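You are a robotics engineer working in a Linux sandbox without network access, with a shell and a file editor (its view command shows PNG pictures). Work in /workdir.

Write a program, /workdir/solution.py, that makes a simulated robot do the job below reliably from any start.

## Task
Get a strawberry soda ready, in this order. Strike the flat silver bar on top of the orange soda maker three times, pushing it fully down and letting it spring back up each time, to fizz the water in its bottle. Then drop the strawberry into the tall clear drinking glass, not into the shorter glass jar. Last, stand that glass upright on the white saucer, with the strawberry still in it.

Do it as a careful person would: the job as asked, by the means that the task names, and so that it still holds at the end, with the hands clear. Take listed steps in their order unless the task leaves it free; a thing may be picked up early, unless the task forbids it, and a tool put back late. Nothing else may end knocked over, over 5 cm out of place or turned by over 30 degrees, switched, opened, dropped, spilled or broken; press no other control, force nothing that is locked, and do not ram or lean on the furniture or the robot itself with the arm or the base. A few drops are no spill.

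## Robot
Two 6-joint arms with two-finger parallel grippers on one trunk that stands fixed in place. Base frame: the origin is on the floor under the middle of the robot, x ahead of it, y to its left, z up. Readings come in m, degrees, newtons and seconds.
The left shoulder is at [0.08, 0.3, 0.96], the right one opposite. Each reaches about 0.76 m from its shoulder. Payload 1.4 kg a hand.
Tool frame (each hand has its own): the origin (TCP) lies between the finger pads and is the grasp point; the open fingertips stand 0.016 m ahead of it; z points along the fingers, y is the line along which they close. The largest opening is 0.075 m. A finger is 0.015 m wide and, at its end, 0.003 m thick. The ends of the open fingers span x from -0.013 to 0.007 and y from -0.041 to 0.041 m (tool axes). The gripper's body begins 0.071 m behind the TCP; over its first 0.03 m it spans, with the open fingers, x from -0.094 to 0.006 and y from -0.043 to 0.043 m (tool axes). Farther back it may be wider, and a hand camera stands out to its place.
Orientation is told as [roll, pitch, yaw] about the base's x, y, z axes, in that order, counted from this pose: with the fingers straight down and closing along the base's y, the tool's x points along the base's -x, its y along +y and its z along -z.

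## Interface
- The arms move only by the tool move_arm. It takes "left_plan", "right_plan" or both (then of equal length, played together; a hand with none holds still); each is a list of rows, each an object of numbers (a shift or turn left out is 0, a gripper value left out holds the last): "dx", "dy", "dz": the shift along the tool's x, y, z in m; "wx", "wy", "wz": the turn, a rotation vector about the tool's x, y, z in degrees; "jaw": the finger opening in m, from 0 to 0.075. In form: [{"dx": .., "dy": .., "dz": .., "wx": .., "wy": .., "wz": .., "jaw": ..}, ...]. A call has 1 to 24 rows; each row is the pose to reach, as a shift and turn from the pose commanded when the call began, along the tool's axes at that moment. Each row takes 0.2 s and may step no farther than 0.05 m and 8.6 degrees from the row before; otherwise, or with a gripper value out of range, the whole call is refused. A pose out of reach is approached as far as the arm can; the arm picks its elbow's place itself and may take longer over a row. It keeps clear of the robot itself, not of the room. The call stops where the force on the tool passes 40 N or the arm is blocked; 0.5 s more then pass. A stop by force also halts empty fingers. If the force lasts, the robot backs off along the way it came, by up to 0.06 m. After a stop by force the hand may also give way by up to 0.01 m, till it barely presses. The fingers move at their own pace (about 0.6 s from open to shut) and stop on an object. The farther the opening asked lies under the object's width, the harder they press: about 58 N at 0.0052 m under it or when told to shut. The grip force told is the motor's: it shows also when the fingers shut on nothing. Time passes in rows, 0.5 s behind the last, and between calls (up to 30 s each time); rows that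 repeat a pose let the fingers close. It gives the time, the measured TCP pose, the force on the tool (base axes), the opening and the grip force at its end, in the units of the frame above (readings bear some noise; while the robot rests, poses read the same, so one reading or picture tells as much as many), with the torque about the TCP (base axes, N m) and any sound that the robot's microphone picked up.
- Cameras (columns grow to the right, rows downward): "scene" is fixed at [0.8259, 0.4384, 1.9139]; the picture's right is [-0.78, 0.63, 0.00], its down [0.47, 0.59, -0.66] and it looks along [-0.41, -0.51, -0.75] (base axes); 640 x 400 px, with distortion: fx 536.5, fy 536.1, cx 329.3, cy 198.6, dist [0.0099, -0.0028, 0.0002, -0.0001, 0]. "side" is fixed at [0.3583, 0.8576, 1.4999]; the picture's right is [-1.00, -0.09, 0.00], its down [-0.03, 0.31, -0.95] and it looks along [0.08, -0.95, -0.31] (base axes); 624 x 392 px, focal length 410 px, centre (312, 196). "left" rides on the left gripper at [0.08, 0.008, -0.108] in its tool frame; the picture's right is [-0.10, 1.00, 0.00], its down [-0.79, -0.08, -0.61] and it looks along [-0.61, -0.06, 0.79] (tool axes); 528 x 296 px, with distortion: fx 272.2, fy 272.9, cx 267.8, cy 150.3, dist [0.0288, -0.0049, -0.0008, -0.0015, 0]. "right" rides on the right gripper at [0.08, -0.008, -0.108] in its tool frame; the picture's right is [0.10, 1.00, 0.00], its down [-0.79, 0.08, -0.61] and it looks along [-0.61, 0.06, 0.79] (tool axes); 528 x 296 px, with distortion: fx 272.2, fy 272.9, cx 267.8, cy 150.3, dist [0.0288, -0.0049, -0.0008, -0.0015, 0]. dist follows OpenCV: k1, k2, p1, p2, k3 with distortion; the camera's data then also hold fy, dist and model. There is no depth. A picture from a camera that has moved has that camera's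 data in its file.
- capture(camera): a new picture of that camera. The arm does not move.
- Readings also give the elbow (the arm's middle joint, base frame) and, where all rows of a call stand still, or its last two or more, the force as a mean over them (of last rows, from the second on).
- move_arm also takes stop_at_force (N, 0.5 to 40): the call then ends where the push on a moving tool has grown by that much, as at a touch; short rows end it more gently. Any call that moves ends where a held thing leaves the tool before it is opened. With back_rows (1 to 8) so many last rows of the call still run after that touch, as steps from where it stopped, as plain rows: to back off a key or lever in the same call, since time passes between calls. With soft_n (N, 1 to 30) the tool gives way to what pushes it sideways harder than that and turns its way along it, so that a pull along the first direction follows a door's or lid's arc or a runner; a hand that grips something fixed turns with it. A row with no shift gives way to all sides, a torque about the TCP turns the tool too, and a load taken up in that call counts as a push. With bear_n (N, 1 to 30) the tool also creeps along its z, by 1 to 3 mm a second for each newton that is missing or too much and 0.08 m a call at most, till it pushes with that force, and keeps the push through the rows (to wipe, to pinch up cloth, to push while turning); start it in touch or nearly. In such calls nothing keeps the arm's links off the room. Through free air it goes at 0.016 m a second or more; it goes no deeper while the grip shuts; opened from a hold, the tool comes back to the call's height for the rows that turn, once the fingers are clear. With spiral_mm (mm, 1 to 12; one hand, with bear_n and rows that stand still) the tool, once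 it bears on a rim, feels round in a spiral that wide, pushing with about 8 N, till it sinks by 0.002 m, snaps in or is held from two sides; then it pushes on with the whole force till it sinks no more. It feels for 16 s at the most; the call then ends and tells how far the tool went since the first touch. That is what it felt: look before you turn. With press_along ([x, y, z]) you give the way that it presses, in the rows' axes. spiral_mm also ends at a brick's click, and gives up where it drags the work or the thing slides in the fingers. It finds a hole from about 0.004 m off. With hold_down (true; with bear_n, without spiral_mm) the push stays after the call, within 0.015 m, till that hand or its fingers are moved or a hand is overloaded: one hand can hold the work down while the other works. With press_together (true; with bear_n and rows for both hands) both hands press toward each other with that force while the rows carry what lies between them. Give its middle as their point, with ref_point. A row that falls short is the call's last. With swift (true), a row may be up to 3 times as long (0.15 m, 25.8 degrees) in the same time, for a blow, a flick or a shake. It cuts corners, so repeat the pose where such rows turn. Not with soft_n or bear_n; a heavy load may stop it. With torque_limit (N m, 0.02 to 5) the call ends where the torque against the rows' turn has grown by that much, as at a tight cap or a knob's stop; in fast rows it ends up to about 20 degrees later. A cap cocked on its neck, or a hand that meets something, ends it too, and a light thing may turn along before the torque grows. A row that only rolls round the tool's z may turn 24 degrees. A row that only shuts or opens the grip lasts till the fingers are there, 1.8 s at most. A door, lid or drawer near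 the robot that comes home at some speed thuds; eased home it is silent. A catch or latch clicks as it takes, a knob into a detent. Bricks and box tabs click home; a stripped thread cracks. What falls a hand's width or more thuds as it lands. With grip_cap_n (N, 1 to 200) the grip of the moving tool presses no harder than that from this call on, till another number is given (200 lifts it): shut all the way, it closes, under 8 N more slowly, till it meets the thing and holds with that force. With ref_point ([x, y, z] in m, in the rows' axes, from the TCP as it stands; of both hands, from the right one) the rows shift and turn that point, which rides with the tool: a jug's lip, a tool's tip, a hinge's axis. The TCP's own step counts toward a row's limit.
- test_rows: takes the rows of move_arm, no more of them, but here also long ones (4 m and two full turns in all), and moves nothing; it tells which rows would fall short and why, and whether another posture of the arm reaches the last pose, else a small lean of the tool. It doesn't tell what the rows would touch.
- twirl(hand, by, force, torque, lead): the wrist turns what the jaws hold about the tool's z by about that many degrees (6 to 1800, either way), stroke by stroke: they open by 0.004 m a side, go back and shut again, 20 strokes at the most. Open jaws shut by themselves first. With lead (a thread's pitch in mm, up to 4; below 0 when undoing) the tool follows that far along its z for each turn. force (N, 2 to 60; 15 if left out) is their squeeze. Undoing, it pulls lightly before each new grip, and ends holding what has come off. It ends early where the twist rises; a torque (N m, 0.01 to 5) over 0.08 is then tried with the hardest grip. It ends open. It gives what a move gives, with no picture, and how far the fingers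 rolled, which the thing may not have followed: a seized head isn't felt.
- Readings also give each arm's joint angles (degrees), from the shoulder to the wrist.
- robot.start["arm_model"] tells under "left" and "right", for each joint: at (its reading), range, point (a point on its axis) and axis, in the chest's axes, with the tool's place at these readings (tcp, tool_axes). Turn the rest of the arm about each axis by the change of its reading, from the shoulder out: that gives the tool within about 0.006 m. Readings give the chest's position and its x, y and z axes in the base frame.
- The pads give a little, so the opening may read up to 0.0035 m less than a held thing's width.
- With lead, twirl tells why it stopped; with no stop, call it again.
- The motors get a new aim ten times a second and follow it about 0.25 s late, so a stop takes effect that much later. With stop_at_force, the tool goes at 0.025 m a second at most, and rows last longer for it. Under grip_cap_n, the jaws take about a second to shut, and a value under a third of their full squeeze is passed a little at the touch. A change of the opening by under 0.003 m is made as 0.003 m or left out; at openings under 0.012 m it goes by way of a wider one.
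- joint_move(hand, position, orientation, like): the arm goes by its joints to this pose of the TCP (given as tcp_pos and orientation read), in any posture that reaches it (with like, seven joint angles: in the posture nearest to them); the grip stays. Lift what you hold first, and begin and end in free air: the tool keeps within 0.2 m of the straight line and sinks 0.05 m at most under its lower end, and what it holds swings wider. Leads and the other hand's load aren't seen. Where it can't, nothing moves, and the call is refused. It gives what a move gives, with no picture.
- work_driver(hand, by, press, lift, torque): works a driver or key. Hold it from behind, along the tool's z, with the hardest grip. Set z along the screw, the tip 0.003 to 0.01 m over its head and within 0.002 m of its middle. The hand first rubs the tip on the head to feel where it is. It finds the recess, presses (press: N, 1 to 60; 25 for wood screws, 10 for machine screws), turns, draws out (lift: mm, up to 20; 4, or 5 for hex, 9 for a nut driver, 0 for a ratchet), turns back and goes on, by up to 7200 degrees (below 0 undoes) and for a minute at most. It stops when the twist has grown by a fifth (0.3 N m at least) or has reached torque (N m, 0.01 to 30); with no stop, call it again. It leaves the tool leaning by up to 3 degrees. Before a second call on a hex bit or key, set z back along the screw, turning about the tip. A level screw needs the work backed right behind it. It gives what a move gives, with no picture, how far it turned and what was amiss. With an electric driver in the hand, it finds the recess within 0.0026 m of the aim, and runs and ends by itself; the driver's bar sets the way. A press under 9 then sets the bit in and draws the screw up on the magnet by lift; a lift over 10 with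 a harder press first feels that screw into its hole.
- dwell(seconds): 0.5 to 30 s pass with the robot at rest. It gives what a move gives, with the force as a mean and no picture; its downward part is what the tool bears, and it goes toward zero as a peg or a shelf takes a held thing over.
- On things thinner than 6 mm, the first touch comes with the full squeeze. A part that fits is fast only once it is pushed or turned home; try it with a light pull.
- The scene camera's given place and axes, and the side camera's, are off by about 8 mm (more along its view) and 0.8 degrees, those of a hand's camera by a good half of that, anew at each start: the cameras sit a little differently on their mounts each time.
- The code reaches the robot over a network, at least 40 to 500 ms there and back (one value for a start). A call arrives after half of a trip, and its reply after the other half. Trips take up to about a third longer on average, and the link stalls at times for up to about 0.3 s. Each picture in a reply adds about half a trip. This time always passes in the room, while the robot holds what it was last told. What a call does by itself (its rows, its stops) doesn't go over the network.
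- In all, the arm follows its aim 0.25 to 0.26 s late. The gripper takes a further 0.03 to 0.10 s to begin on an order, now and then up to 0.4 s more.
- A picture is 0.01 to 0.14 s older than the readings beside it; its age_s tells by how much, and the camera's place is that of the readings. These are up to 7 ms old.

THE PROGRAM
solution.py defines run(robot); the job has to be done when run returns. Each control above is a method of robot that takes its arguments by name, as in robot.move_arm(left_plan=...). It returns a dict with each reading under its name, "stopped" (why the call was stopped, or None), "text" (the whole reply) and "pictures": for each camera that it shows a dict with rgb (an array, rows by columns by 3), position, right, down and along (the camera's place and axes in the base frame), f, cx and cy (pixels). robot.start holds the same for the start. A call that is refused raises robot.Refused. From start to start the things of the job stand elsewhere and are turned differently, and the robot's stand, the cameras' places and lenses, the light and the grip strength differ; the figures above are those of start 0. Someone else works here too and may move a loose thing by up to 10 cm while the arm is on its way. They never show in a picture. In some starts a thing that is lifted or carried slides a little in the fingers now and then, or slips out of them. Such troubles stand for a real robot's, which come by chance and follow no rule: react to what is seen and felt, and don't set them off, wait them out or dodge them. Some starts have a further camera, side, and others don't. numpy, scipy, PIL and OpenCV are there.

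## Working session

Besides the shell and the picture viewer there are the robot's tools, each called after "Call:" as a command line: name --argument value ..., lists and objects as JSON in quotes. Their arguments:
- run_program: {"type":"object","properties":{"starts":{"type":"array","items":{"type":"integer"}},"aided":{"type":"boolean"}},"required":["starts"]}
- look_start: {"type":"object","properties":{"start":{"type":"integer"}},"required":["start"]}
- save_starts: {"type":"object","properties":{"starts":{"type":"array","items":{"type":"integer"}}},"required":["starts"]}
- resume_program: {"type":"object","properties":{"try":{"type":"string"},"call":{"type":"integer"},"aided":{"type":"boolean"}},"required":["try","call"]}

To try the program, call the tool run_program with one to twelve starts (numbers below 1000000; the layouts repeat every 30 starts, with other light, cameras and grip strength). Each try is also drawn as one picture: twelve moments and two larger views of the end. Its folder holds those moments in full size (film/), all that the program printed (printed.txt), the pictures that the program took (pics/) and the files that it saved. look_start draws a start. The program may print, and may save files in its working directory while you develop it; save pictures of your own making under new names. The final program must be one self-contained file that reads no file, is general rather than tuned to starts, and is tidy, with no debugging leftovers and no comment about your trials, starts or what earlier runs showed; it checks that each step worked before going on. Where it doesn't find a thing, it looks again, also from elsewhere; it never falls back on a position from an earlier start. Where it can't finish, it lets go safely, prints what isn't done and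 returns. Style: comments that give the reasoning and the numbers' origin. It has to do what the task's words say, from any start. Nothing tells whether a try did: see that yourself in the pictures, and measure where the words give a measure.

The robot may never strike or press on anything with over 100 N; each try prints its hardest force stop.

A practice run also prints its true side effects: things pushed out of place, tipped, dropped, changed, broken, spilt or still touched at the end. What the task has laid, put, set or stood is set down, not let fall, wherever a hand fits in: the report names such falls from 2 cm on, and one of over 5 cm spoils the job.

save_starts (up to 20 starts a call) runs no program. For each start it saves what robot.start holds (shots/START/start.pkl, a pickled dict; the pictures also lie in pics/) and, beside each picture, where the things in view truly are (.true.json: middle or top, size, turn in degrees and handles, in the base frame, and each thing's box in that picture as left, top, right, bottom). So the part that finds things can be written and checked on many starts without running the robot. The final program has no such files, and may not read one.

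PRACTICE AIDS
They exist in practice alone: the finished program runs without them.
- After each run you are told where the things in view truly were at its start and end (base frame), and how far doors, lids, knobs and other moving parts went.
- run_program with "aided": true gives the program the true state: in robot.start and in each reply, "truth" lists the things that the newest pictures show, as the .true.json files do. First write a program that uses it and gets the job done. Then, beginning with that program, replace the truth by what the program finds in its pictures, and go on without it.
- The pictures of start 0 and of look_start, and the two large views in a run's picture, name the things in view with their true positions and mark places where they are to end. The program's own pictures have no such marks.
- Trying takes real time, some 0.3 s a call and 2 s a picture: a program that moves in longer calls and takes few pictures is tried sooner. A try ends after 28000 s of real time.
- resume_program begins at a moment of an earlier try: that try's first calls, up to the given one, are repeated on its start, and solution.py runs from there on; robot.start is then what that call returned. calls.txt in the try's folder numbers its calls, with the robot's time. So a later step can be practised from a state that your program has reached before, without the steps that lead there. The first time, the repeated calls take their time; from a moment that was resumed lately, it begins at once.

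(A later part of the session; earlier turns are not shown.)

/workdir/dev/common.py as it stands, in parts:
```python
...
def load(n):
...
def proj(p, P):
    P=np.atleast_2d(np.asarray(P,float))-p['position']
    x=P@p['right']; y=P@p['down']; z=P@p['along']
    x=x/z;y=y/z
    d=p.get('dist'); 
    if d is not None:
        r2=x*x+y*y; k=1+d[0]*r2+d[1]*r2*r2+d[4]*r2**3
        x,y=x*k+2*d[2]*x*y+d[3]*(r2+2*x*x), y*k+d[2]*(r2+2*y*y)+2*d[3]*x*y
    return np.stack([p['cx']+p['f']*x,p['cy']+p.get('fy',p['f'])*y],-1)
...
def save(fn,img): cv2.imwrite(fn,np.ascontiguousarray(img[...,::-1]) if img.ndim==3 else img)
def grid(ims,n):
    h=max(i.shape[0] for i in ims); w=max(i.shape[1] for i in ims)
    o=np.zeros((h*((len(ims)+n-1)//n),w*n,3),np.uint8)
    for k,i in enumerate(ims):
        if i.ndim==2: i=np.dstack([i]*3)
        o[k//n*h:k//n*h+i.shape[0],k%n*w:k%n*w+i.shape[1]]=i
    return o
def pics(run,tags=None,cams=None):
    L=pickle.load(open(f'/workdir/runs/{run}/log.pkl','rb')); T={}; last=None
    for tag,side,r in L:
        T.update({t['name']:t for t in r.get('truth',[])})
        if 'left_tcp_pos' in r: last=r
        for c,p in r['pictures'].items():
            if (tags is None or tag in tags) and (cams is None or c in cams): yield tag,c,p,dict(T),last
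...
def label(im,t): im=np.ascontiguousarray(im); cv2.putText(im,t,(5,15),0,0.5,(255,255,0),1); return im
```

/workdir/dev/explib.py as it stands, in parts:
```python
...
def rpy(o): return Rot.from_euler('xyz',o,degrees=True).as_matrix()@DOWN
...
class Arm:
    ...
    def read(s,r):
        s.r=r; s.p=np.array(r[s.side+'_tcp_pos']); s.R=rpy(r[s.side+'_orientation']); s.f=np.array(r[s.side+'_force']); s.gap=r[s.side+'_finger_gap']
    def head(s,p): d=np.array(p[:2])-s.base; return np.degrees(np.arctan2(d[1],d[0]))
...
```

View /workdir/dev/z.png

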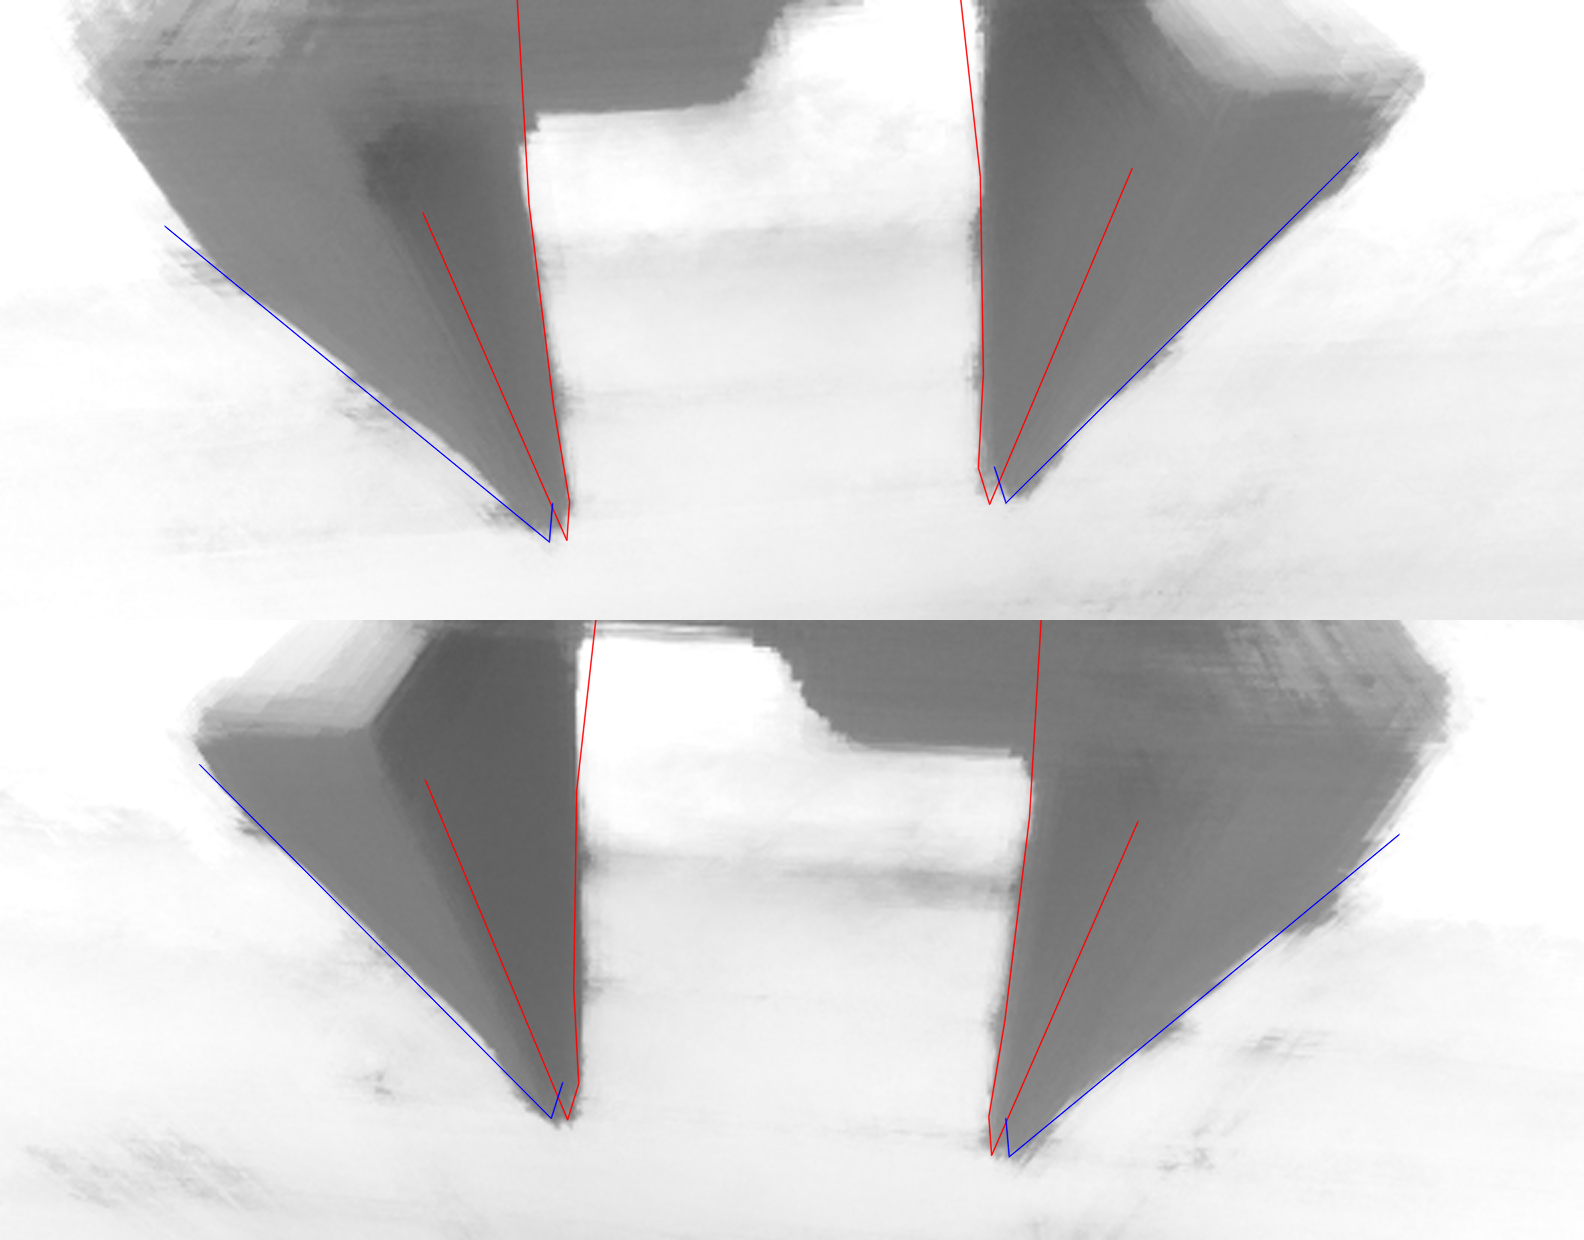

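```bash
cd /workdir/dev && cat > v0.py <<'EOF'
import cv2, numpy as np
from scipy.spatial.transform import Rotation
UP=np.array([0.,0.,1.]); COUNTER=0.89
def unit(v): return v/(np.linalg.norm(v,axis=-1,keepdims=True)+1e-12)
class View:
    def __init__(self, picture, shift=0.0):
        self.eye=np.asarray(picture['position'],float)+shift
        self.axes=np.array([picture['right'],picture['down'],picture['along']],float)
        self.focal=np.array([picture['f'],picture.get('fy',picture['f'])]); self.centre=np.array([picture['cx'],picture['cy']])
        self.dist=np.asarray(picture.get('dist',np.zeros(5)),float)
        self.rgb=picture['rgb']
        r,g,b=np.moveaxis(np.log(self.rgb.astype(np.float32)+8),2,0)
        self.layers={'light':(r+g+b)/3,'tint':g-0.65*r-0.35*b}
        self.open=np.ones(r.shape,bool); self._c={}
    def project(self,points):
        p=(points-self.eye)@self.axes.T
        z=np.maximum(p[...,2],0.005); x=np.clip(p[...,0]/z,-2,2); y=np.clip(p[...,1]/z,-2,2)
        k1,k2,p1,p2,k3=self.dist; r2=x*x+y*y; k=1+r2*(k1+r2*(k2+r2*k3))
        return np.stack([x*k+2*p1*x*y+p2*(r2+2*x*x),y*k+p1*(r2+2*y*y)+2*p2*x*y],-1)*self.focal+self.centre
    def sample(self,layer,blur,uv):
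        if (layer,blur) not in self._c:
            w=self.open.astype(np.float32)
            im=cv2.GaussianBlur(self.layers[layer]*w,(0,0),blur)/(cv2.GaussianBlur(w,(0,0),blur)+1e-6)
            self._c[layer,blur]=np.where(self.open,im,np.nan).astype(np.float32)
        return cv2.remap(self._c[layer,blur],uv.astype(np.float32),None,cv2.INTER_LINEAR,borderValue=np.nan)
    def edge(self,points,inward):
        uv=self.project(points); t=unit(np.gradient(uv,axis=1)); n=t[...,::-1]*[1,-1]
        return uv,n*np.sign((n*(self.project(points+1e-3*inward)-uv)).sum(-1,keepdims=True))
    def step(self,layer,uv,n,w):
        return self.sample(layer,w*0.6,uv+w*n)-self.sample(layer,w*0.6,uv-w*n)
def refine(score,start,spread,widths,count=200,per=4):
    rng=np.random.default_rng(0); mean=np.array(start,float); cov=spread@spread.T
    for w in np.repeat(widths,per):
        tries=mean+rng.standard_normal((count,len(mean)))@np.linalg.cholesky(cov).T
        best=tries[np.argsort(-score(tries,w))[:count//8]]
        cov=0.3*cov+0.7*(best-mean).T@(best-mean)/len(best); mean=best.mean(0)
    return mean
def polyline(P,n):
    P=np.array(P,float); s=np.r_[0,np.cumsum(np.linalg.norm(np.diff(P,axis=0),axis=1))]; t=np.linspace(0,s[-1],n)
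    return np.stack([np.interp(t,s,P[:,k]) for k in range(3)],1)
EOF
cat > f2.py <<'EOF'
from v0 import *
from common import load,save,grid,poly,label,pics
from explib import rpy
# knots: x, y beyond the inner face, z
IN=np.array([(-0.004,0,0.016),(-0.013,0,0),(-0.024,0,-0.0125),(-0.035,0,-0.025),(-0.06,0,-0.04)])
OUT=np.array([(0.004,0.003,0.015),(0.0045,0.007,0.0),(0.005,0.013,-0.02),(0.006,0.019,-0.04)])
TIP=np.array([(0.003,0.0,0.016),(0.003,0.003,0.016)])
def curves(gap,IN,OUT,TIP):
    for sg in (1,-1):
        for K,n,h in ((IN,16,(0,1,0)),(OUT,20,(0,-1,0)),(TIP,3,(0,0,-1))):
            yield (polyline(K,n)+[0,gap/2,0])*[1,sg,1], np.array(h)*[1,sg,1]
def ev(v,o,R,gap,X,w,M):
    out=[]
    for P,h in curves(gap,*M):
        uv,n=v.edge(o+(P[None]-X[:,None,:3])@R.T,R@h); out.append(-v.step('light',uv,n,w))
    return np.nan_to_num(np.concatenate(out,1))
def fit(v,o,R,gap,M):
    sc=lambda X,w: np.tanh(ev(v,o,R,gap,X,w,M)/0.8).mean(1)
    x=refine(sc,np.zeros(3),np.eye(3)*0.006,[8,4,2,1.5],per=4); return x,sc(x[None],1.5)[0]
if __name__=='__main__':
    D=[]
    for n in range(40):
        s,t=load(n)
        for c in('left','right'):
            D.append((View(s['pictures'][c]),np.array(s[c+'_tcp_pos']),rpy(s[c+'_orientation']),s[c+'_finger_gap']))
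    print('given cam in tool sd',np.std([R.T@(v.eye-o) for v,o,R,g in D[::2]],0))
    M=[IN,OUT,TIP]
    for it in range(2):
        F=[fit(*d,M) for d in D]; X=np.array([f[0] for f in F]); print('mean',X.mean(0).round(4),X[::2].mean(0).round(4),'sd',X.std(0).round(4),'score',np.percentile([f[1] for f in F],[0,10,50]).round(2))
        Xc=X-X.mean(0)*[1,0,1]*0
        tot=lambda M: np.mean([np.tanh(ev(*d,x[None],1.5,M)/0.8).mean() for d,x in zip(D[::2],Xc[::2])])
        for a,ax in((0,1),(1,1),(2,2)):
            for k in range(len(M[a])):
                best=[]
                for dd in (-0.0008,-0.0004,0,0.0004,0.0008):
                    M2=[m.copy() for m in M]; M2[a][k,ax]+=dd; best.append((tot(M2),dd))
                M[a][k,ax]+=max(best)[1]
        print([m.round(4).tolist() for m in M])
    for n in (1,13):
        for tag,c,p,T,last in pics(f'007_start{n}',None,('left',)):
            x,q=fit(View(p),np.array(last['left_tcp_pos']),rpy(last['left_orientation']),last['left_finger_gap'],M); print(n,tag,(x*1000).round(1),round(q,2))
EOF
python3 f2.py
```

```text
given cam in tool sd [0.00027933 0.00020505 0.00013454]
mean [ 0.0004 -0.     -0.0006] [-0.     -0.0001  0.0013] sd [0.0042 0.0028 0.0049] score [0.35 0.41 0.47]
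[[[-0.004, 0.0, 0.016], [-0.013, -0.0008, 0.0], [-0.024, 0.0, -0.0125], [-0.035, 0.0008, -0.025], [-0.06, 0.0008, -0.04]], [[0.004, 0.0038, 0.015], [0.0045, 0.0066, 0.0], [0.005, 0.0126, -0.02], [0.006, 0.0198, -0.04]], [[0.003, 0.0, 0.0152], [0.003, 0.003, 0.0168]]]
mean [ 0.0004 -0.     -0.0003] [-0.0001 -0.0001  0.0014] sd [0.0042 0.0028 0.0048] score [0.46 0.5  0.57]
[[[-0.004, 0.0004, 0.016], [-0.013, -0.0012, 0.0], [-0.024, -0.0004, -0.0125], [-0.035, 0.0012, -0.025], [-0.06, 0.0016, -0.04]], [[0.004, 0.0046, 0.015], [0.0045, 0.0066, 0.0], [0.005, 0.0122, -0.02], [0.006, 0.0198, -0.04]], [[0.003, 0.0, 0.0144], [0.003, 0.003, 0.0176]]]
1 start [-7.2 -6.3 13.6] 0.52
1 survey [-7.3 -6.5 12.8] 0.66
1 l1 [-7.1 -6.8 12.3] 0.51
1 l2 [ 1.3 -8.  -1.2] 0.46
1 saucer [-7.5 -7.5 12.9] 0.66
1 strawberry [-7.1 -6.7 12.5] 0.68
1 water glass [-7.4 -6.6 13.5] 0.63
1 over [-8.1 -6.9 16.5] 0.61
1 h1 [-7.7 -6.6 13.3] 0.58
1 h2 [-8.2 -6.9 13.9] 0.59
1 h3 [-7.  -6.7 12.6] 0.62
1 c1 [-7.5 -6.4 13.4] 0.66
13 start [ 2.8 -4.7  6. ] 0.62
13 survey [ 3.6 -5.   4.5] 0.38
13 saucer [ 2.8 -4.8  6. ] 0.32
13 strawberry [ 3.8 -4.9  4. ] 0.44
13 water glass [ 1.7 -4.5 11.2] 0.31
13 over [ 6.5 -5.   0.2] 0.44
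13 h1 [ 0.7 -5.4 11.3] 0.37
13 h2 [ 3.7 -6.6 -1.6] 0.33
13 h3 [ 3.8 -5.9  1.5] 0.36
13 c1 [ 1.5 -4.7  9.2] 0.39
```

```bash
cd /workdir; ls; ls dev runs; cat dev/common.py; cat dev/explib.py
```

```text
dev
pics
runs
shots
solution.py
start0
dev:
common.py
e1.py
e2.py
e3.py
e4.py
e5.py
explib.py
f1.py
f2.py
m0.png
m1.png
m2.png
m3.png
m4.png
showlog.py
v0.py
z.png

runs:
003_start0
004_start0
005_start16
006_start16
007_start1
007_start13
007_start17
007_start2
007_start3
007_start8
import pickle, json, numpy as np, os, glob
def load(n):
    s=pickle.load(open(f'/workdir/shots/{n}/start.pkl','rb'))
    t={}
    for f in glob.glob(f'/workdir/shots/{n}/pics/*.true.json'):
        for th in json.load(open(f))['things']:
            t.setdefault(th['name'],th)
    ts={th['name']:th for th in json.load(open(f'/workdir/shots/{n}/pics/000_scene.true.json'))['things']}
    t.update(ts)
    return s,t
import cv2
def proj(p, P):
    P=np.atleast_2d(np.asarray(P,float))-p['position']
    x=P@p['right']; y=P@p['down']; z=P@p['along']
    x=x/z;y=y/z
    d=p.get('dist'); 
    if d is not None:
        r2=x*x+y*y; k=1+d[0]*r2+d[1]*r2*r2+d[4]*r2**3
        x,y=x*k+2*d[2]*x*y+d[3]*(r2+2*x*x), y*k+d[2]*(r2+2*y*y)+2*d[3]*x*y
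    return np.stack([p['cx']+p['f']*x,p['cy']+p.get('fy',p['f'])*y],-1)
def crop(img,c,h,s):
    M=np.array([[s,0,(h-c[0])*s],[0,s,(h-c[1])*s]],float)
    return cv2.warpAffine(img,M,(int(2*h*s),int(2*h*s)),flags=cv2.INTER_CUBIC)
def save(fn,img): cv2.imwrite(fn,np.ascontiguousarray(img[...,::-1]) if img.ndim==3 else img)
def grid(ims,n):
    h=max(i.shape[0] for i in ims); w=max(i.shape[1] for i in ims)
    o=np.zeros((h*((len(ims)+n-1)//n),w*n,3),np.uint8)
    for k,i in enumerate(ims):
        if i.ndim==2: i=np.dstack([i]*3)
        o[k//n*h:k//n*h+i.shape[0],k%n*w:k%n*w+i.shape[1]]=i
    return o
def pics(run,tags=None,cams=None):
    L=pickle.load(open(f'/workdir/runs/{run}/log.pkl','rb')); T={}; last=None
    for tag,side,r in L:
        T.update({t['name']:t for t in r.get('truth',[])})
        if 'left_tcp_pos' in r: last=r
        for c,p in r['pictures'].items():
            if (tags is None or tag in tags) and (cams is None or c in cams): yield tag,c,p,dict(T),last
def ring(c,r,z,n=40):
    a=np.linspace(0,2*np.pi,n); return np.stack([c[0]+r*np.cos(a),c[1]+r*np.sin(a),np.full(n,z)],1)
def poly(im,uv,col,s=1): cv2.polylines(im,[np.clip(np.round(((uv+0.5)*s-0.5)*8),-1e5,1e5).astype(np.int32)],False,col,1,cv2.LINE_AA,3)
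def label(im,t): im=np.ascontiguousarray(im); cv2.putText(im,t,(5,15),0,0.5,(255,255,0),1); return im
import numpy as np, pickle, time
from scipy.spatial.transform import Rotation as Rot
DOWN=np.diag([-1.,1.,-1.])
def rpy(o): return Rot.from_euler('xyz',o,degrees=True).as_matrix()@DOWN
def torpy(R): return Rot.from_matrix(R@DOWN).as_euler('xyz',degrees=True)
def att(head,tilt,roll=0): return Rot.from_euler('ZY',[head,-tilt],degrees=True).as_matrix()@DOWN@Rot.from_euler('z',roll,degrees=True).as_matrix()
LOG=[]
class Arm:
    def __init__(s,robot,side):
        s.robot=robot; s.side=side; s.read(robot.start); s.cp=s.p.copy(); s.cR=s.R.copy(); s.base=np.array([0.06,0.3 if side=='left' else -0.3])
    def read(s,r):
        s.r=r; s.p=np.array(r[s.side+'_tcp_pos']); s.R=rpy(r[s.side+'_orientation']); s.f=np.array(r[s.side+'_force']); s.gap=r[s.side+'_finger_gap']
    def head(s,p): d=np.array(p[:2])-s.base; return np.degrees(np.arctan2(d[1],d[0]))
    def rows(s,poses,jaw=None,tag='',**kw):
        rows=[]
        for p,R in poses:
            q,dd=ik(s.side,p,R)
            assert q is not None and dd<0.512 and abs(q[3])<86 and q[2]<172, (tag,p,torpy(R),q,dd)
            d=s.cR.T@(p-s.cp); w=Rot.from_matrix(s.cR.T@R).as_rotvec(degrees=True)
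            r=dict(zip(('dx','dy','dz','wx','wy','wz'),map(float,[*d,*w])))
            if jaw is not None: r['jaw']=jaw
            rows.append(r)
        r=s.robot.move_arm(**{s.side+'_plan':rows},**kw); s.read(r)
        s.cp,s.cR=np.array(poses[-1][0]),poses[-1][1]
        e=Rot.from_matrix(s.R@s.cR.T).as_rotvec(degrees=True)
        print(tag,s.side,'t',r['time_s'],'cmd',s.cp.round(4),'err mm',((s.p-s.cp)*1000).round(1),'deg',e.round(1),'F',s.f,'gap',s.gap,r[s.side+'_grasp_force'],'q',r[s.side+'_joint angles'],'stop',r['stopped'],list(r['pictures']))
        ex=[l for l in r['text'].split('\n') if not l.startswith(('left_','right_','chest','time_s')) and 'joints allow' not in l]
        if ex: print('    !!',ex)
        LOG.append((tag,s.side,r))
        return r
    def go(s,p,R=None,jaw=None,step=0.04,hold=0,tag='',**kw):
        p=np.array(p,float); R=s.cR if R is None else R
        w=Rot.from_matrix(s.cR.T@R).as_rotvec()
        n=int(max(1,np.ceil(np.linalg.norm(p-s.cp)/step),np.ceil(np.degrees(np.linalg.norm(w))/7.5)))
        poses=[(s.cp+(p-s.cp)*k/n,s.cR@Rot.from_rotvec(w*k/n).as_matrix()) for k in range(1,n+1)]+[(p,R)]*hold
        for i in range(0,len(poses),24): r=s.rows(poses[i:i+24],jaw,tag,**kw)
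        return r
    def look(s,tag='',cam=None):
        r=s.robot.capture(camera=cam or s.side); LOG.append((tag,s.side,r)); return r
def truth(r): return {t['name']:t for t in r['truth']} if not isinstance(r['truth'],dict) else {t['name']:t for t in r['truth']['things']}
def dump(): pickle.dump(LOG,open('log.pkl','wb'))
def ik(side,p,R):
    sg=1 if side=='left' else -1
    B=np.array([0.06,0.3*sg,0.96]); W=np.array(p)-0.0438*R[:,0]-0.1664*R[:,2]-B
    yaw=np.arctan2(W[1],W[0]); e=np.array([np.cos(yaw),np.sin(yaw),0]); n=np.array([-e[1],e[0],0]); z=R[:,2]
    a=np.arctan2(z@e,z[2])%(2*np.pi)
    l=np.sin(a)*e+[0,0,np.cos(a)]; P=W-0.074*l; r=P@e-0.02; h=P[2]; d=np.hypot(r,h)
    c=(d*d-0.264**2-0.2522**2)/(2*0.264*0.2522)
    if abs(c)>1: return None,d
    el=np.arccos(c); q1=np.arctan2(r,h)-np.arctan2(0.2522*np.sin(el),0.264+0.2522*c); q3=el+np.radians(13.76)
    q5=np.arcsin(z@n); y0=n*np.cos(q5)-l*np.sin(q5); q6=np.arctan2(np.cross(y0,R[:,1])@z,y0@R[:,1])
    return np.degrees([yaw,q1,q3,a-q1-q3,q5,q6]),d
def U(hd): return np.array([np.cos(np.radians(hd)),np.sin(np.radians(hd)),0])
def settle(A,p,R=None,tol=0.0012,n=5,tag='settle'):
    for k in range(n):
        e=np.array(p)-A.p
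        if np.abs(e).max()<tol: break
        A.go(A.cp+e*0.9,tag=tag)
def fk(side,q):
    yaw,q1,q3,q4,q5,q6=np.radians(q); sg=1 if side=='left' else -1
    e=np.array([np.cos(yaw),np.sin(yaw),0]); n=np.array([-e[1],e[0],0]); d=lambda a: np.sin(a)*e+[0,0,np.cos(a)]
    l=d(q1+q3+q4); W=np.array([0.06,0.3*sg,0.96])+0.02*e+0.264*d(q1)+0.2522*d(q1+q3-np.radians(13.76))+0.074*l
    z=l*np.cos(q5)+n*np.sin(q5); y0=n*np.cos(q5)-l*np.sin(q5); y=y0*np.cos(q6)+np.cross(z,y0)*np.sin(q6); x=np.cross(y,z)
    return W+0.0438*x+0.1664*z, np.stack([x,y,z],1)
def ok(side,p,R):
    q,d=ik(side,p,R); return q is not None and d<0.500 and abs(q[3])<82 and q[2]<165
def tilt_for(A,pts,lo=10,hd=None):
    for t in range(lo,110,5):
        if all(ok(A.side,p,att(A.head(p) if hd is None else hd,t)) for p in pts): return t
def jgo(A,p,R,jaw=None,tag='',**kw):
    q0=ik(A.side,A.cp,A.cR)[0]; q1=ik(A.side,p,R)[0]
    for n in range(1,60):
        P=[fk(A.side,q0+(q1-q0)*k/n) for k in range(n+1)]
        if all(np.linalg.norm(a[0]-b[0])<0.042 and Rot.from_matrix(a[1].T@b[1]).magnitude()<0.135 for a,b in zip(P,P[1:])): break
    P=P[1:]
    for i in range(0,len(P),24): r=A.rows(P[i:i+24],jaw,tag,**kw)
    return r
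```

```bash
cd /workdir; cat dev/v0.py; cat dev/f2.py; cat dev/e4.py; cat dev/e5.py
```

```text
import cv2, numpy as np
from scipy.spatial.transform import Rotation
UP=np.array([0.,0.,1.]); COUNTER=0.89
def unit(v): return v/(np.linalg.norm(v,axis=-1,keepdims=True)+1e-12)
class View:
    def __init__(self, picture, shift=0.0):
        self.eye=np.asarray(picture['position'],float)+shift
        self.axes=np.array([picture['right'],picture['down'],picture['along']],float)
        self.focal=np.array([picture['f'],picture.get('fy',picture['f'])]); self.centre=np.array([picture['cx'],picture['cy']])
        self.dist=np.asarray(picture.get('dist',np.zeros(5)),float)
        self.rgb=picture['rgb']
        r,g,b=np.moveaxis(np.log(self.rgb.astype(np.float32)+8),2,0)
        self.layers={'light':(r+g+b)/3,'tint':g-0.65*r-0.35*b}
        self.open=np.ones(r.shape,bool); self._c={}
    def project(self,points):
        p=(points-self.eye)@self.axes.T
        z=np.maximum(p[...,2],0.005); x=np.clip(p[...,0]/z,-2,2); y=np.clip(p[...,1]/z,-2,2)
        k1,k2,p1,p2,k3=self.dist; r2=x*x+y*y; k=1+r2*(k1+r2*(k2+r2*k3))
        return np.stack([x*k+2*p1*x*y+p2*(r2+2*x*x),y*k+p1*(r2+2*y*y)+2*p2*x*y],-1)*self.focal+self.centre
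    def sample(self,layer,blur,uv):
        if (layer,blur) not in self._c:
            w=self.open.astype(np.float32)
            im=cv2.GaussianBlur(self.layers[layer]*w,(0,0),blur)/(cv2.GaussianBlur(w,(0,0),blur)+1e-6)
            self._c[layer,blur]=np.where(self.open,im,np.nan).astype(np.float32)
        return cv2.remap(self._c[layer,blur],uv.astype(np.float32),None,cv2.INTER_LINEAR,borderValue=np.nan)
    def edge(self,points,inward):
        uv=self.project(points); t=unit(np.gradient(uv,axis=1)); n=t[...,::-1]*[1,-1]
        return uv,n*np.sign((n*(self.project(points+1e-3*inward)-uv)).sum(-1,keepdims=True))
    def step(self,layer,uv,n,w):
        return self.sample(layer,w*0.6,uv+w*n)-self.sample(layer,w*0.6,uv-w*n)
def refine(score,start,spread,widths,count=200,per=4):
    rng=np.random.default_rng(0); mean=np.array(start,float); cov=spread@spread.T
    for w in np.repeat(widths,per):
        tries=mean+rng.standard_normal((count,len(mean)))@np.linalg.cholesky(cov).T
        best=tries[np.argsort(-score(tries,w))[:count//8]]
        cov=0.3*cov+0.7*(best-mean).T@(best-mean)/len(best); mean=best.mean(0)
    return mean
def polyline(P,n):
    P=np.array(P,float); s=np.r_[0,np.cumsum(np.linalg.norm(np.diff(P,axis=0),axis=1))]; t=np.linspace(0,s[-1],n)
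    return np.stack([np.interp(t,s,P[:,k]) for k in range(3)],1)
from v0 import *
from common import load,save,grid,poly,label,pics
from explib import rpy
# knots: x, y beyond the inner face, z
IN=np.array([(-0.004,0,0.016),(-0.013,0,0),(-0.024,0,-0.0125),(-0.035,0,-0.025),(-0.06,0,-0.04)])
OUT=np.array([(0.004,0.003,0.015),(0.0045,0.007,0.0),(0.005,0.013,-0.02),(0.006,0.019,-0.04)])
TIP=np.array([(0.003,0.0,0.016),(0.003,0.003,0.016)])
def curves(gap,IN,OUT,TIP):
    for sg in (1,-1):
        for K,n,h in ((IN,16,(0,1,0)),(OUT,20,(0,-1,0)),(TIP,3,(0,0,-1))):
            yield (polyline(K,n)+[0,gap/2,0])*[1,sg,1], np.array(h)*[1,sg,1]
def ev(v,o,R,gap,X,w,M):
    out=[]
    for P,h in curves(gap,*M):
        uv,n=v.edge(o+(P[None]-X[:,None,:3])@R.T,R@h); out.append(-v.step('light',uv,n,w))
    return np.nan_to_num(np.concatenate(out,1))
def fit(v,o,R,gap,M):
    sc=lambda X,w: np.tanh(ev(v,o,R,gap,X,w,M)/0.8).mean(1)
    x=refine(sc,np.zeros(3),np.eye(3)*0.006,[8,4,2,1.5],per=4); return x,sc(x[None],1.5)[0]
if __name__=='__main__':
    D=[]
    for n in range(40):
        s,t=load(n)
        for c in('left','right'):
            D.append((View(s['pictures'][c]),np.array(s[c+'_tcp_pos']),rpy(s[c+'_orientation']),s[c+'_finger_gap']))
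    print('given cam in tool sd',np.std([R.T@(v.eye-o) for v,o,R,g in D[::2]],0))
    M=[IN,OUT,TIP]
    for it in range(2):
        F=[fit(*d,M) for d in D]; X=np.array([f[0] for f in F]); print('mean',X.mean(0).round(4),X[::2].mean(0).round(4),'sd',X.std(0).round(4),'score',np.percentile([f[1] for f in F],[0,10,50]).round(2))
        Xc=X-X.mean(0)*[1,0,1]*0
        tot=lambda M: np.mean([np.tanh(ev(*d,x[None],1.5,M)/0.8).mean() for d,x in zip(D[::2],Xc[::2])])
        for a,ax in((0,1),(1,1),(2,2)):
            for k in range(len(M[a])):
                best=[]
                for dd in (-0.0008,-0.0004,0,0.0004,0.0008):
                    M2=[m.copy() for m in M]; M2[a][k,ax]+=dd; best.append((tot(M2),dd))
                M[a][k,ax]+=max(best)[1]
        print([m.round(4).tolist() for m in M])
    for n in (1,13):
        for tag,c,p,T,last in pics(f'007_start{n}',None,('left',)):
            x,q=fit(View(p),np.array(last['left_tcp_pos']),rpy(last['left_orientation']),last['left_finger_gap'],M); print(n,tag,(x*1000).round(1),round(q,2))
def run(robot):
    T=truth(robot.start)
    g=np.array(T['water glass']['centre']); b=np.array(T['strawberry']['centre']); sc=np.array(T['saucer']['centre']); h=np.array(T['soda maker lever']['handles'][0])
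    def pt(r,*n): print('      ',[(k,truth(r)[k]['centre'],truth(r)[k].get('tilt')) for k in n if k in truth(r)])
    try:
        side='left' if g[1]+sc[1]>0 else 'right'; A=Arm(robot,side); y=A.base[1]
        A.go([0.31,y,1.0],att(0,5),tag='up')
        hd=A.head(h); u=U(hd); B=np.array([*A.base,0])
        jgo(A,B+0.28*u+[0,0,1.10],att(hd,25),tag='s1'); A.look('s1')
        hd=A.head(b); u=U(hd); t=tilt_for(A,[b+[0,0,0.07]],15); R=att(hd,t); print('tilt',t)
        p=b-0.04*u+[0,0,0.16]; jgo(A,p,att(hd,tilt_for(A,[p],t)),tag='b1',jaw=0.06); A.look('b1')
        jgo(A,b-0.08*R[:,2]+[0,0,0.005],R,tag='b2'); A.look('b2')
        A.go(b-0.04*R[:,2]+[0,0,0.005],R,tag='b3'); settle(A,b-0.04*R[:,2]+[0,0,0.005]); A.look('b3')
        A.go(A.cp+0.04*R[:,2],tag='b4',step=0.015); settle(A,b+[0,0,0.005]); A.look('b4')
        r=A.go(A.cp,jaw=0,grip_cap_n=4,hold=0,tag='close'); pt(r,'strawberry'); A.look('closed')
        r=jgo(A,p,att(hd,tilt_for(A,[p],t)),tag='lift'); pt(r,'strawberry')
        hd=A.head(g); u=U(hd); R=att(hd,tilt_for(A,[g+[0,0,0.12]],25))
        r=jgo(A,g-0.08*u+[0,0,0.13],R,tag='g1'); pt(r,'strawberry'); A.look('g1')
        r=A.go(g+[0,0,0.09],R,tag='g2'); settle(A,g+[0,0,0.09]); pt(A.r,'strawberry'); A.look('g2'); A.look('g2','side')
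        r=A.go(A.cp,jaw=0.045,tag='drop'); pt(r,'strawberry','water glass'); A.look('dropped')
        jgo(A,g-0.08*u+[0,0,0.10],att(hd,45),jaw=0.075,tag='h1'); A.look('h1')
        R=att(hd,55)
        A.go(g-0.11*u+[0,0,0.04],R,tag='h2'); A.look('h2')
        A.go(g-0.07*u+[0,0,0.0],R,tag='h3'); settle(A,g-0.07*u); A.look('h3')
        A.go(A.cp+0.035*u,tag='h4',step=0.015); settle(A,g-0.035*u); A.look('h4')
        A.go(A.cp+0.035*u,tag='h5',step=0.015); settle(A,g); A.look('h5'); pt(A.r,'water glass')
        r=A.go(A.cp,jaw=0,grip_cap_n=25,tag='grip'); pt(r,'water glass'); A.look('grip'); A.look('grip','side')
        r=A.go(A.cp+[0,0,0.07],step=0.015,tag='lift'); pt(r,'water glass','strawberry'); A.look('lift')
        hd=A.head(sc); u=U(hd); R=att(hd,55)
        r=A.go([*(sc-0.08*u)[:2],A.cp[2]],R,step=0.025,tag='carry'); pt(r,'water glass','strawberry'); A.look('carry')
        r=A.go([*sc[:2],A.cp[2]],R,step=0.025,tag='carry'); pt(r,'water glass','strawberry'); A.look('carry2')
        for k in range(8):
            r=A.go(A.cp-[0,0,0.01],tag='lower'); pt(r,'water glass'); print(A.p)
        A.look('set');A.look('set','side')
        r=A.go(A.cp,jaw=0.075,tag='open'); pt(r,'water glass','strawberry')
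        r=A.go(A.cp-0.08*u+[0,0,0.03],step=0.02,tag='back'); pt(r,'water glass','strawberry'); A.look('back')
    finally: dump()
def run(robot):
    T=truth(robot.start)
    def pos(A,k):
        T.update(truth(A.r)); return np.array(T[k]['centre'])
    h=np.array(T['soda maker lever']['handles'][0])
    LOG.append(('start','none',robot.start))
    try:
        arms={s:Arm(robot,s) for s in('left','right')}
        for s,A in arms.items():
            A.go([0.30,A.base[1],1.01],att(0,5),tag='up')
            hd=A.head(h-[0.1,0,0]); jgo(A,np.array([*A.base,0])+0.25*U(hd)+[0,0,1.11],att(hd,24),tag='survey')
        for s,A in arms.items(): A.look('survey')
        A.look('survey','scene'); A.look('survey','side')
        g=pos(A,'water glass'); sc=pos(A,'saucer')
        side=min(arms,key=lambda s:max(np.linalg.norm(p[:2]-arms[s].base) for p in(g,sc)))
        A=arms[side]; O=arms['left' if side=='right' else 'right']; B=np.array([*A.base,0])
        if side=='right':
            j=np.array([h[0]-0.11,h[1]+0.56,0.945]); hd=O.head(j); u=U(hd); p=j-0.08*u+[0,0,0.14]
            jgo(O,p,att(hd,tilt_for(O,[p],25)),tag='jar'); O.look('jar')
        hd=40 if O.side=='left' else -40
        jgo(O,np.array([*O.base,0])+0.22*U(hd)+[0,0,1.10],att(hd,20),tag='park')
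        if side=='left' and h[1]>0 or side=='right' and h[1]<0:
            hd=A.head(h); u=U(hd)
            jgo(A,B+0.36*u+[0,0,1.22],att(hd,55),tag='l1'); A.look('l1')
            p=h-0.09*u+[0,0,-0.01]; jgo(A,p,att(hd,tilt_for(A,[p],70)),tag='l2',jaw=0.02); A.look('l2')
            jgo(A,B+0.36*u+[0,0,1.22],att(hd,55),tag='l1',jaw=0.075)
        for k,dz in(('saucer',0.16),('strawberry',0.15),('water glass',0.13)):
            o=pos(A,k); hd=A.head(o); u=U(hd); p=o-0.08*u+[0,0,dz]
            jgo(A,p,att(hd,tilt_for(A,[p],25)),tag=k); A.look(k)
        g=pos(A,'water glass'); hd=A.head(g); u=U(hd); p=g+[0,0,0.10]
        jgo(A,p,att(hd,tilt_for(A,[p],25)),tag='over',jaw=0.027); A.look('over')
        R=att(hd,50)
        jgo(A,g-0.10*u+[0,0,0.11],att(hd,45),jaw=0.075,tag='h1'); A.look('h1')
        g=pos(A,'water glass')
        jgo(A,g-0.09*u+[0,0,0.03],R,tag='h2'); A.look('h2')
        g=pos(A,'water glass')
        A.go(g-0.06*u+[0,0,0.005],R,tag='h3'); A.look('h3')
        jgo(A,g-0.10*u+[0,0,0.11],att(hd,45),tag='h1')
        sc=pos(A,'saucer'); hd=A.head(sc); u=U(hd)
        jgo(A,sc-0.12*u+[0,0,0.15],att(hd,50),tag='c0')
        jgo(A,sc-0.11*u+[0,0,0.085],att(hd,50),tag='c1'); A.look('c1')
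    finally: dump()
```

View /workdir/start0/pics/000_scene.png

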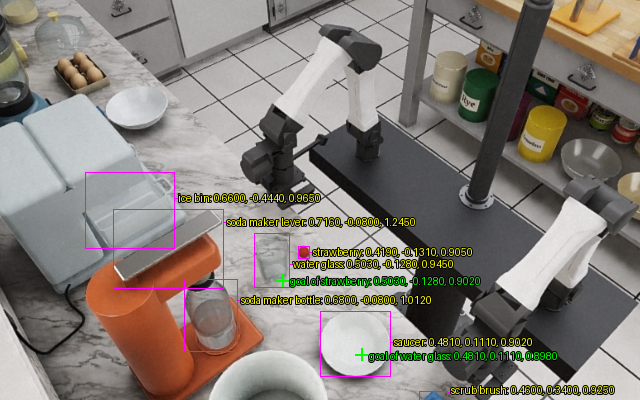

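```bash
cd /workdir/dev; cat > t1.py <<'E'
from common import *
ims=[]
for tag,c,p,T,last in pics('007_start1'):
    im=p['rgb']
    if c in('left','right'): im=im[::-1,::-1]
    ims.append(label(cv2.resize(im,(440,247)),tag+' '+c))
save('z.png',grid(ims,4))
E
python3 t1.py
```

```text
(no output)
```

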